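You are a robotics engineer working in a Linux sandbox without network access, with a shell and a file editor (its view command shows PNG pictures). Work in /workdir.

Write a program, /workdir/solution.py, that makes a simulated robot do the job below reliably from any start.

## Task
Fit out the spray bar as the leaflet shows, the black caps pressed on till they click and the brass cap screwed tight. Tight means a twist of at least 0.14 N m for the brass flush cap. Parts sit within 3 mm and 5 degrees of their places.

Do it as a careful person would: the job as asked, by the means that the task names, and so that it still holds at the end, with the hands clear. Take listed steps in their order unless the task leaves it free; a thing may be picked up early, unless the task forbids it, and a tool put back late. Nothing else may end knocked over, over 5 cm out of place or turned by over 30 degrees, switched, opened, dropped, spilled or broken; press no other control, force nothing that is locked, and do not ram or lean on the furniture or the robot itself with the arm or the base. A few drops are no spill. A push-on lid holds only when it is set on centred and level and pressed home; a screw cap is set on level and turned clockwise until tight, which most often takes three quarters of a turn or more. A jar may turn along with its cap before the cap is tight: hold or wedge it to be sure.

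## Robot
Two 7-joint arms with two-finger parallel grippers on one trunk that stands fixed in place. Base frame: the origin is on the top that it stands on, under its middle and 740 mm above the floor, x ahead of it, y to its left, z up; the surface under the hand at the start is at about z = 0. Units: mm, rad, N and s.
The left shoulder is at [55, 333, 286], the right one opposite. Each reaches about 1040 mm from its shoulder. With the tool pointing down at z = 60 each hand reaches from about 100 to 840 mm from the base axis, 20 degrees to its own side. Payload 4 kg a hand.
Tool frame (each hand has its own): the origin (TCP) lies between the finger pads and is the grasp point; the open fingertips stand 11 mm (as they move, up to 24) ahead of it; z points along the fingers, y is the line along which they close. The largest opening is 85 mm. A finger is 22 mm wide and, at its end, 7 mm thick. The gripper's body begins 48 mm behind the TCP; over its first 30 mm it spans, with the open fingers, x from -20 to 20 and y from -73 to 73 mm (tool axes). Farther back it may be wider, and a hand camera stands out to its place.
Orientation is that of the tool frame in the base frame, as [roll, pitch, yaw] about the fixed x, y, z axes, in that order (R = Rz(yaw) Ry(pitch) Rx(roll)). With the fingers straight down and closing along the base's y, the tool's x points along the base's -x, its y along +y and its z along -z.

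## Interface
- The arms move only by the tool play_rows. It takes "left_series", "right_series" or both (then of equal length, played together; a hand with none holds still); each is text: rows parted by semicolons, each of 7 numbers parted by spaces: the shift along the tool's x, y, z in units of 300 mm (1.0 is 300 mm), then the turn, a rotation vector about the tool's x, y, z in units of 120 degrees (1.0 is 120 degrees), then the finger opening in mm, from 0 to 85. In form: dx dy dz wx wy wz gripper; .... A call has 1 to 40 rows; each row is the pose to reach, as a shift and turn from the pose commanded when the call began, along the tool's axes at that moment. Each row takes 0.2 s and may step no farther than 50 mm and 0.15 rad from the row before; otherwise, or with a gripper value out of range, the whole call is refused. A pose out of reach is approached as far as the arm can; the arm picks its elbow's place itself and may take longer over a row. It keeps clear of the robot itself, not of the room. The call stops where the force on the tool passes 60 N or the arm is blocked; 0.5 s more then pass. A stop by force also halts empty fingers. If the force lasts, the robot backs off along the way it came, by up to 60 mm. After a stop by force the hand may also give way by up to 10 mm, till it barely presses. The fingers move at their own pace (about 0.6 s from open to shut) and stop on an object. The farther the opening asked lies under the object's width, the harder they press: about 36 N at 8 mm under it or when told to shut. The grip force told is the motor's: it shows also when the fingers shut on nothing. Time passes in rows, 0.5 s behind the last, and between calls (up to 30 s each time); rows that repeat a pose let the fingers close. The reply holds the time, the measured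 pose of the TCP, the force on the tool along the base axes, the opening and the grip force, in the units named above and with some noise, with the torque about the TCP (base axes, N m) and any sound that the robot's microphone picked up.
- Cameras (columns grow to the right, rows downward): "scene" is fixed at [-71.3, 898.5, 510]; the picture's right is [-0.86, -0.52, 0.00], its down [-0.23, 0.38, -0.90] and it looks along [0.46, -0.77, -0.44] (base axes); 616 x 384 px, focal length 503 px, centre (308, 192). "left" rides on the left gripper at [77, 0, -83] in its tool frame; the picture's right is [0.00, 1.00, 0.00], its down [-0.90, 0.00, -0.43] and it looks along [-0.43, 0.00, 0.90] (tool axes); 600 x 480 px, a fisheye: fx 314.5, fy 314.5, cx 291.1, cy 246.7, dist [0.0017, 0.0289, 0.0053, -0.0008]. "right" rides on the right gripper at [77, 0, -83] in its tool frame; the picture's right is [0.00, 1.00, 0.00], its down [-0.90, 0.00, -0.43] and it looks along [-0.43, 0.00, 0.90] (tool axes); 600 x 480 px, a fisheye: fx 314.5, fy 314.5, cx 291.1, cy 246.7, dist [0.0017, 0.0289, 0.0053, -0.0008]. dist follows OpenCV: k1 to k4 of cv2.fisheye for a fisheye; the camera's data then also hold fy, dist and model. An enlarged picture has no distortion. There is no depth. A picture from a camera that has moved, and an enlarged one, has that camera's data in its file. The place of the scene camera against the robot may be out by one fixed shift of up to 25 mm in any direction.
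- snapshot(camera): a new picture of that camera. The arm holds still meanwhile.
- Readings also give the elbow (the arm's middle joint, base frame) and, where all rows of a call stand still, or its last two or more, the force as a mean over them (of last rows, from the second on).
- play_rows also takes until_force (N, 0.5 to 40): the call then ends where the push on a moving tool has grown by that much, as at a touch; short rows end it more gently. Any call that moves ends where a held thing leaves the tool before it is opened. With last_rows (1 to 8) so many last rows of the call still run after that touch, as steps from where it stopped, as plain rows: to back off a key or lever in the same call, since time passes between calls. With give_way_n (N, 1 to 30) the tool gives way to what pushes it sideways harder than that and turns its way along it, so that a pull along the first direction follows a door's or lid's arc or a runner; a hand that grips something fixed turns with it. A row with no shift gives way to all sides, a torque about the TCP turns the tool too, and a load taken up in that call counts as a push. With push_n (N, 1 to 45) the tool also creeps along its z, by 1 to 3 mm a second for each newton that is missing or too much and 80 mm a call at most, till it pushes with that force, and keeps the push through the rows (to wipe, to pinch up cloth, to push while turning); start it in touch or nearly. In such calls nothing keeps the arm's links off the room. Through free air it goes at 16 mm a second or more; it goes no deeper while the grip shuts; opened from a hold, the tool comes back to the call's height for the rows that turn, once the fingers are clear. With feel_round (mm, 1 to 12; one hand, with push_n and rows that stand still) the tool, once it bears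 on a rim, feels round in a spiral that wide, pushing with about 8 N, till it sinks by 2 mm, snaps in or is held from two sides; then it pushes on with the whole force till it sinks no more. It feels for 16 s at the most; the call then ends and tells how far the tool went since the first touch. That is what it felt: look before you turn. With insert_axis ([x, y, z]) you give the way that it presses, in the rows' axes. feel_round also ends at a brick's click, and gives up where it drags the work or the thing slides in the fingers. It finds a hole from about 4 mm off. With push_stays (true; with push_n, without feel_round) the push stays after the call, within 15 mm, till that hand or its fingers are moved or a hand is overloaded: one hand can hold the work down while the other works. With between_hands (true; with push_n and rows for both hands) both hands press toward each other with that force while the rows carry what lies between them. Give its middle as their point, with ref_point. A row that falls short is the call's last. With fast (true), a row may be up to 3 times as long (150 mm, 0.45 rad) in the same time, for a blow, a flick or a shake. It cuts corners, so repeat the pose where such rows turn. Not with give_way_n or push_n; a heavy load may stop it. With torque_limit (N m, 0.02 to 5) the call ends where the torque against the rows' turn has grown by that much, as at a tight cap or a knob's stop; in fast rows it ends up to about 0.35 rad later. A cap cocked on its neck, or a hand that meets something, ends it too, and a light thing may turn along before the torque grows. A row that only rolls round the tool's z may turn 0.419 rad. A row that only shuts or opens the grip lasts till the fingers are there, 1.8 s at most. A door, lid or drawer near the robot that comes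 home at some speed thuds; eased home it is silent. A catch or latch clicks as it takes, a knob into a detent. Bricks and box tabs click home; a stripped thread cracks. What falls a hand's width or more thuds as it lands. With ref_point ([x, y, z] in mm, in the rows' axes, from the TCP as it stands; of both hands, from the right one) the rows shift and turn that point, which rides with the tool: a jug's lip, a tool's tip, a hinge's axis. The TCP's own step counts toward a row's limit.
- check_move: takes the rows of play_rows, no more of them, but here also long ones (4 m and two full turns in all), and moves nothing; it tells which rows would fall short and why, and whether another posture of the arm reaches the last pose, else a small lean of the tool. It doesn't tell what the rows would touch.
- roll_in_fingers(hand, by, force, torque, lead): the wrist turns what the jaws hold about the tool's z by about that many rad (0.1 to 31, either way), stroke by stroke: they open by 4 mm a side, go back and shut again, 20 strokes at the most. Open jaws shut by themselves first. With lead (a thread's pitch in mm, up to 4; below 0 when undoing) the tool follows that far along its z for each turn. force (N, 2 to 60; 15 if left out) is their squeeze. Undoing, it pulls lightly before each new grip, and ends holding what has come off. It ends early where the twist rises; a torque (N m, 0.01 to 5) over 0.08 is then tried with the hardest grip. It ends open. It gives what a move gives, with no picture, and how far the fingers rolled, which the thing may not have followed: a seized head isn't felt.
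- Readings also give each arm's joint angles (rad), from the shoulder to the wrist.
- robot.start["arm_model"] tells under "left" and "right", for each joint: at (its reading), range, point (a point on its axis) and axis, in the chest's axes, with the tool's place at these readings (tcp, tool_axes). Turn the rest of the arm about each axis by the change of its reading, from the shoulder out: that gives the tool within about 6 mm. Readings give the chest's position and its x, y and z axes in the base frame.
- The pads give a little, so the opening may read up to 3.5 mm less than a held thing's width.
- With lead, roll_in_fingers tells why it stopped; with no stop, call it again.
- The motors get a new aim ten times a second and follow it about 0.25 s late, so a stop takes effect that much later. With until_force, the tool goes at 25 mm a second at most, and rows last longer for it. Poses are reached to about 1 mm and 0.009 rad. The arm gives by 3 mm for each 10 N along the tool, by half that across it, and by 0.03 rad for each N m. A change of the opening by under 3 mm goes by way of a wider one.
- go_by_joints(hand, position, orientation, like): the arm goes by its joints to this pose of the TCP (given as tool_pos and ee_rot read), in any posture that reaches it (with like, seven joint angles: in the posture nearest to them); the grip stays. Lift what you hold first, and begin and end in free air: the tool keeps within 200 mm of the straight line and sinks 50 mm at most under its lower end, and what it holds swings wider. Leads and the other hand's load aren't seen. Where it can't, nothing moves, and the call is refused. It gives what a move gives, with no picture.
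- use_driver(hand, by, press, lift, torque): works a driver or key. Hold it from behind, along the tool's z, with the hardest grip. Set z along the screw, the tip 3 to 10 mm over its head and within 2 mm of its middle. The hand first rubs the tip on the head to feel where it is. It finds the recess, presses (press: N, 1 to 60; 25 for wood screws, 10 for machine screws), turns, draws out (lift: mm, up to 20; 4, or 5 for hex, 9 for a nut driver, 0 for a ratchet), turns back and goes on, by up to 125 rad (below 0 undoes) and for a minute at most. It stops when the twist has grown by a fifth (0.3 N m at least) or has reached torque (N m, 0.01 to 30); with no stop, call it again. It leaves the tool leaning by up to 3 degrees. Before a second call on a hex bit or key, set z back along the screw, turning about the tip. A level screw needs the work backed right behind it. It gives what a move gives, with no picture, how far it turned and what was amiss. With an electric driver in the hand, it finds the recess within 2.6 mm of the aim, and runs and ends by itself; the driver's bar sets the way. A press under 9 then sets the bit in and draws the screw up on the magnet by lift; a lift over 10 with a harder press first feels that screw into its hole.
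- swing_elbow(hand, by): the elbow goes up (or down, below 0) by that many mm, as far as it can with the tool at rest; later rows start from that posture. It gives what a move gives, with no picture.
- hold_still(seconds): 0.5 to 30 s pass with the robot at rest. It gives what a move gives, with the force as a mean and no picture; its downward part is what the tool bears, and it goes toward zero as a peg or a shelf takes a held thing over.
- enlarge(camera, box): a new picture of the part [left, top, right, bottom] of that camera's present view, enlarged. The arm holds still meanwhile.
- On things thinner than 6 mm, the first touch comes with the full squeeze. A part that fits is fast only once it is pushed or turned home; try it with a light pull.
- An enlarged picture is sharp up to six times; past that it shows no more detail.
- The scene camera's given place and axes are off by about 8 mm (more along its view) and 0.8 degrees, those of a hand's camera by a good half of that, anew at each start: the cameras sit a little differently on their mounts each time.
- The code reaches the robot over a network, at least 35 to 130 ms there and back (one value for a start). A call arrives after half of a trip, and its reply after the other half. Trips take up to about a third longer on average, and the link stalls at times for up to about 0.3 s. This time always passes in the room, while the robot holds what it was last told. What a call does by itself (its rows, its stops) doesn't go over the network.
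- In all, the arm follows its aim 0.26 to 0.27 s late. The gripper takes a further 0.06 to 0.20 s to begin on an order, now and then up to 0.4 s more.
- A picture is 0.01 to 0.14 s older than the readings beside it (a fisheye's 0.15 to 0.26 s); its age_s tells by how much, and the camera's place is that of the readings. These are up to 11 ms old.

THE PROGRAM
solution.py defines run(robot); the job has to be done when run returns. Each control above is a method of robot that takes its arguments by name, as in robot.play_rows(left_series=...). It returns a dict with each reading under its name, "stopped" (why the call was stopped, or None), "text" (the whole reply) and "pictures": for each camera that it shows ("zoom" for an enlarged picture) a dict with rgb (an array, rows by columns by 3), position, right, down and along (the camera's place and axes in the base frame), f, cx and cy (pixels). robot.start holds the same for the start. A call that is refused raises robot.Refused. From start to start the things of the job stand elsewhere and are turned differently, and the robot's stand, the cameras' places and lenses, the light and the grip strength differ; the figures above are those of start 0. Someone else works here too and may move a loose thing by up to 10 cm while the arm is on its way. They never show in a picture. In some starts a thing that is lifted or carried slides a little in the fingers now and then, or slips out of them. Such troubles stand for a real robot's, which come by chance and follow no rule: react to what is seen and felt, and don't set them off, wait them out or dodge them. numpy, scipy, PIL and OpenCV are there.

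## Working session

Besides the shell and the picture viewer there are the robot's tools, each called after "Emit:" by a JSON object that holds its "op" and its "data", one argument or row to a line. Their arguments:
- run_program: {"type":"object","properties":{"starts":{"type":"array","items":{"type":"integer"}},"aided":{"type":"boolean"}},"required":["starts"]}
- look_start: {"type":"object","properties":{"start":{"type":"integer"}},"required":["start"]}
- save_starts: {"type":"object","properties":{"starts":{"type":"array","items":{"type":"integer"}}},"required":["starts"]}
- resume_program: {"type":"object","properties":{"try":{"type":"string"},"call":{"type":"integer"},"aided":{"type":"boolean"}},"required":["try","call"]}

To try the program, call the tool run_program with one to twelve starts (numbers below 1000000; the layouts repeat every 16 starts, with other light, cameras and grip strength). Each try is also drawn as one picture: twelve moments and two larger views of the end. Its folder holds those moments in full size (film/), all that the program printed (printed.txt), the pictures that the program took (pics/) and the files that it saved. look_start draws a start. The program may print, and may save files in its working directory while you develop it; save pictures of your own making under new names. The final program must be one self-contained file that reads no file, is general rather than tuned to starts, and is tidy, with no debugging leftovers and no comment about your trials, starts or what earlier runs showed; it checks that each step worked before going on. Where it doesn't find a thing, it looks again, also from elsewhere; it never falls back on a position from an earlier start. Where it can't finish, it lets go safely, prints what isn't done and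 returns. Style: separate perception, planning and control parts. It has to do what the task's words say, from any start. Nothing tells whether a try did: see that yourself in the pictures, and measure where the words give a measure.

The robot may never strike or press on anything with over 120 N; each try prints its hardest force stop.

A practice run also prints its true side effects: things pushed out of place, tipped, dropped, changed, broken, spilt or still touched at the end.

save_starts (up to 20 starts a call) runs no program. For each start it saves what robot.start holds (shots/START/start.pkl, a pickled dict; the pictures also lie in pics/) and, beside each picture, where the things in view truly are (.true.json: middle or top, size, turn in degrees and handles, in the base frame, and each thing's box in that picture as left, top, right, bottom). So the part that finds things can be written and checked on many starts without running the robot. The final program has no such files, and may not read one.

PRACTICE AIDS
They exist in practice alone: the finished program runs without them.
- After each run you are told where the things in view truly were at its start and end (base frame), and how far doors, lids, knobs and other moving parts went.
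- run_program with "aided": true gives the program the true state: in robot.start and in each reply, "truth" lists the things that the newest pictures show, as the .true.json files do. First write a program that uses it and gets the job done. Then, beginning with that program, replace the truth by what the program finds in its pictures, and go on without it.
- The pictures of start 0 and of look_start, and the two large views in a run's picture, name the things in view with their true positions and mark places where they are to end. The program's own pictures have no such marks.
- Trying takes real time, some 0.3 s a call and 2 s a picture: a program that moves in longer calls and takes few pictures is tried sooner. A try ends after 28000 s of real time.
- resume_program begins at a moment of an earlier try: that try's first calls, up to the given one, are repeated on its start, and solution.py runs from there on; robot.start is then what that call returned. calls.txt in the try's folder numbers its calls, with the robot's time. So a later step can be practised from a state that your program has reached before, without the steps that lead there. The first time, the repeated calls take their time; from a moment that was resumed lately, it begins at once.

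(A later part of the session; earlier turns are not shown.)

View /workdir/view/retry4010.png

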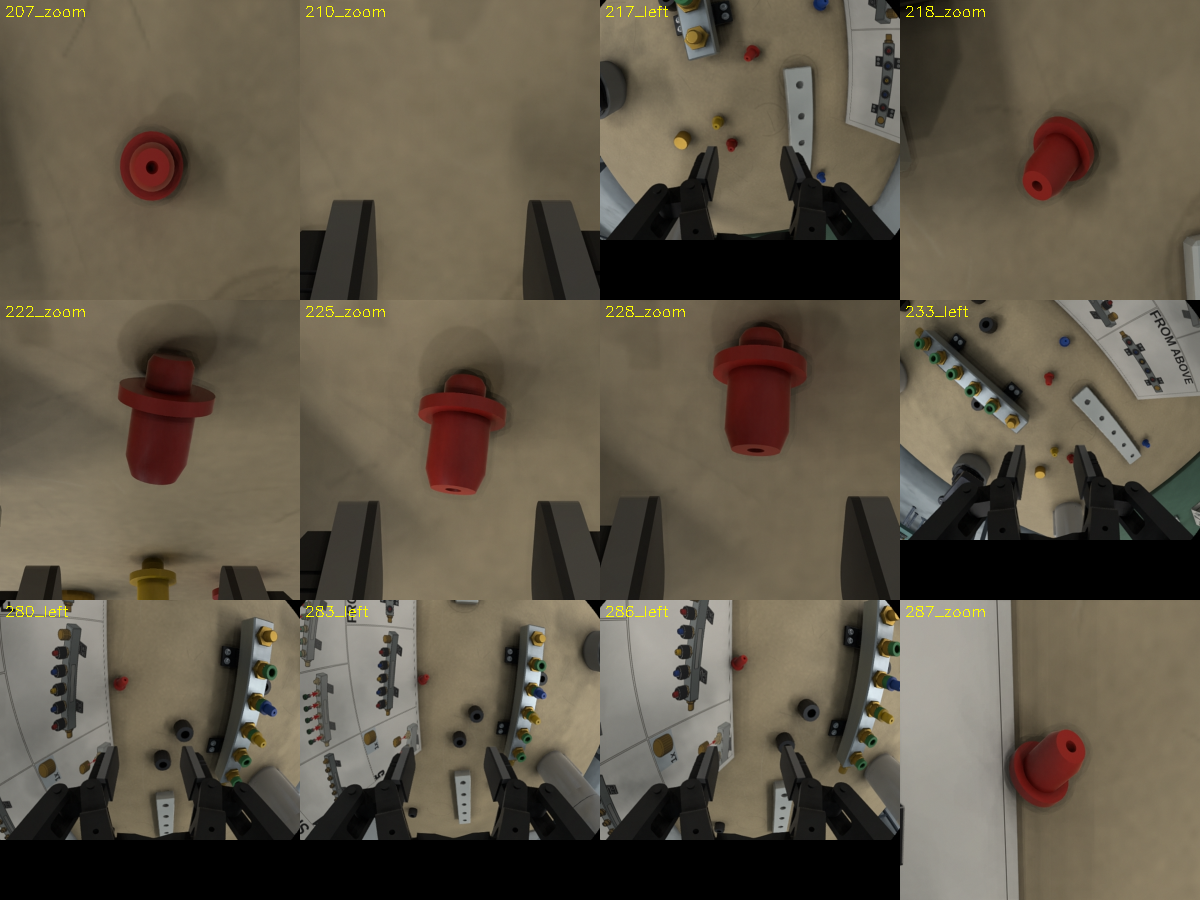

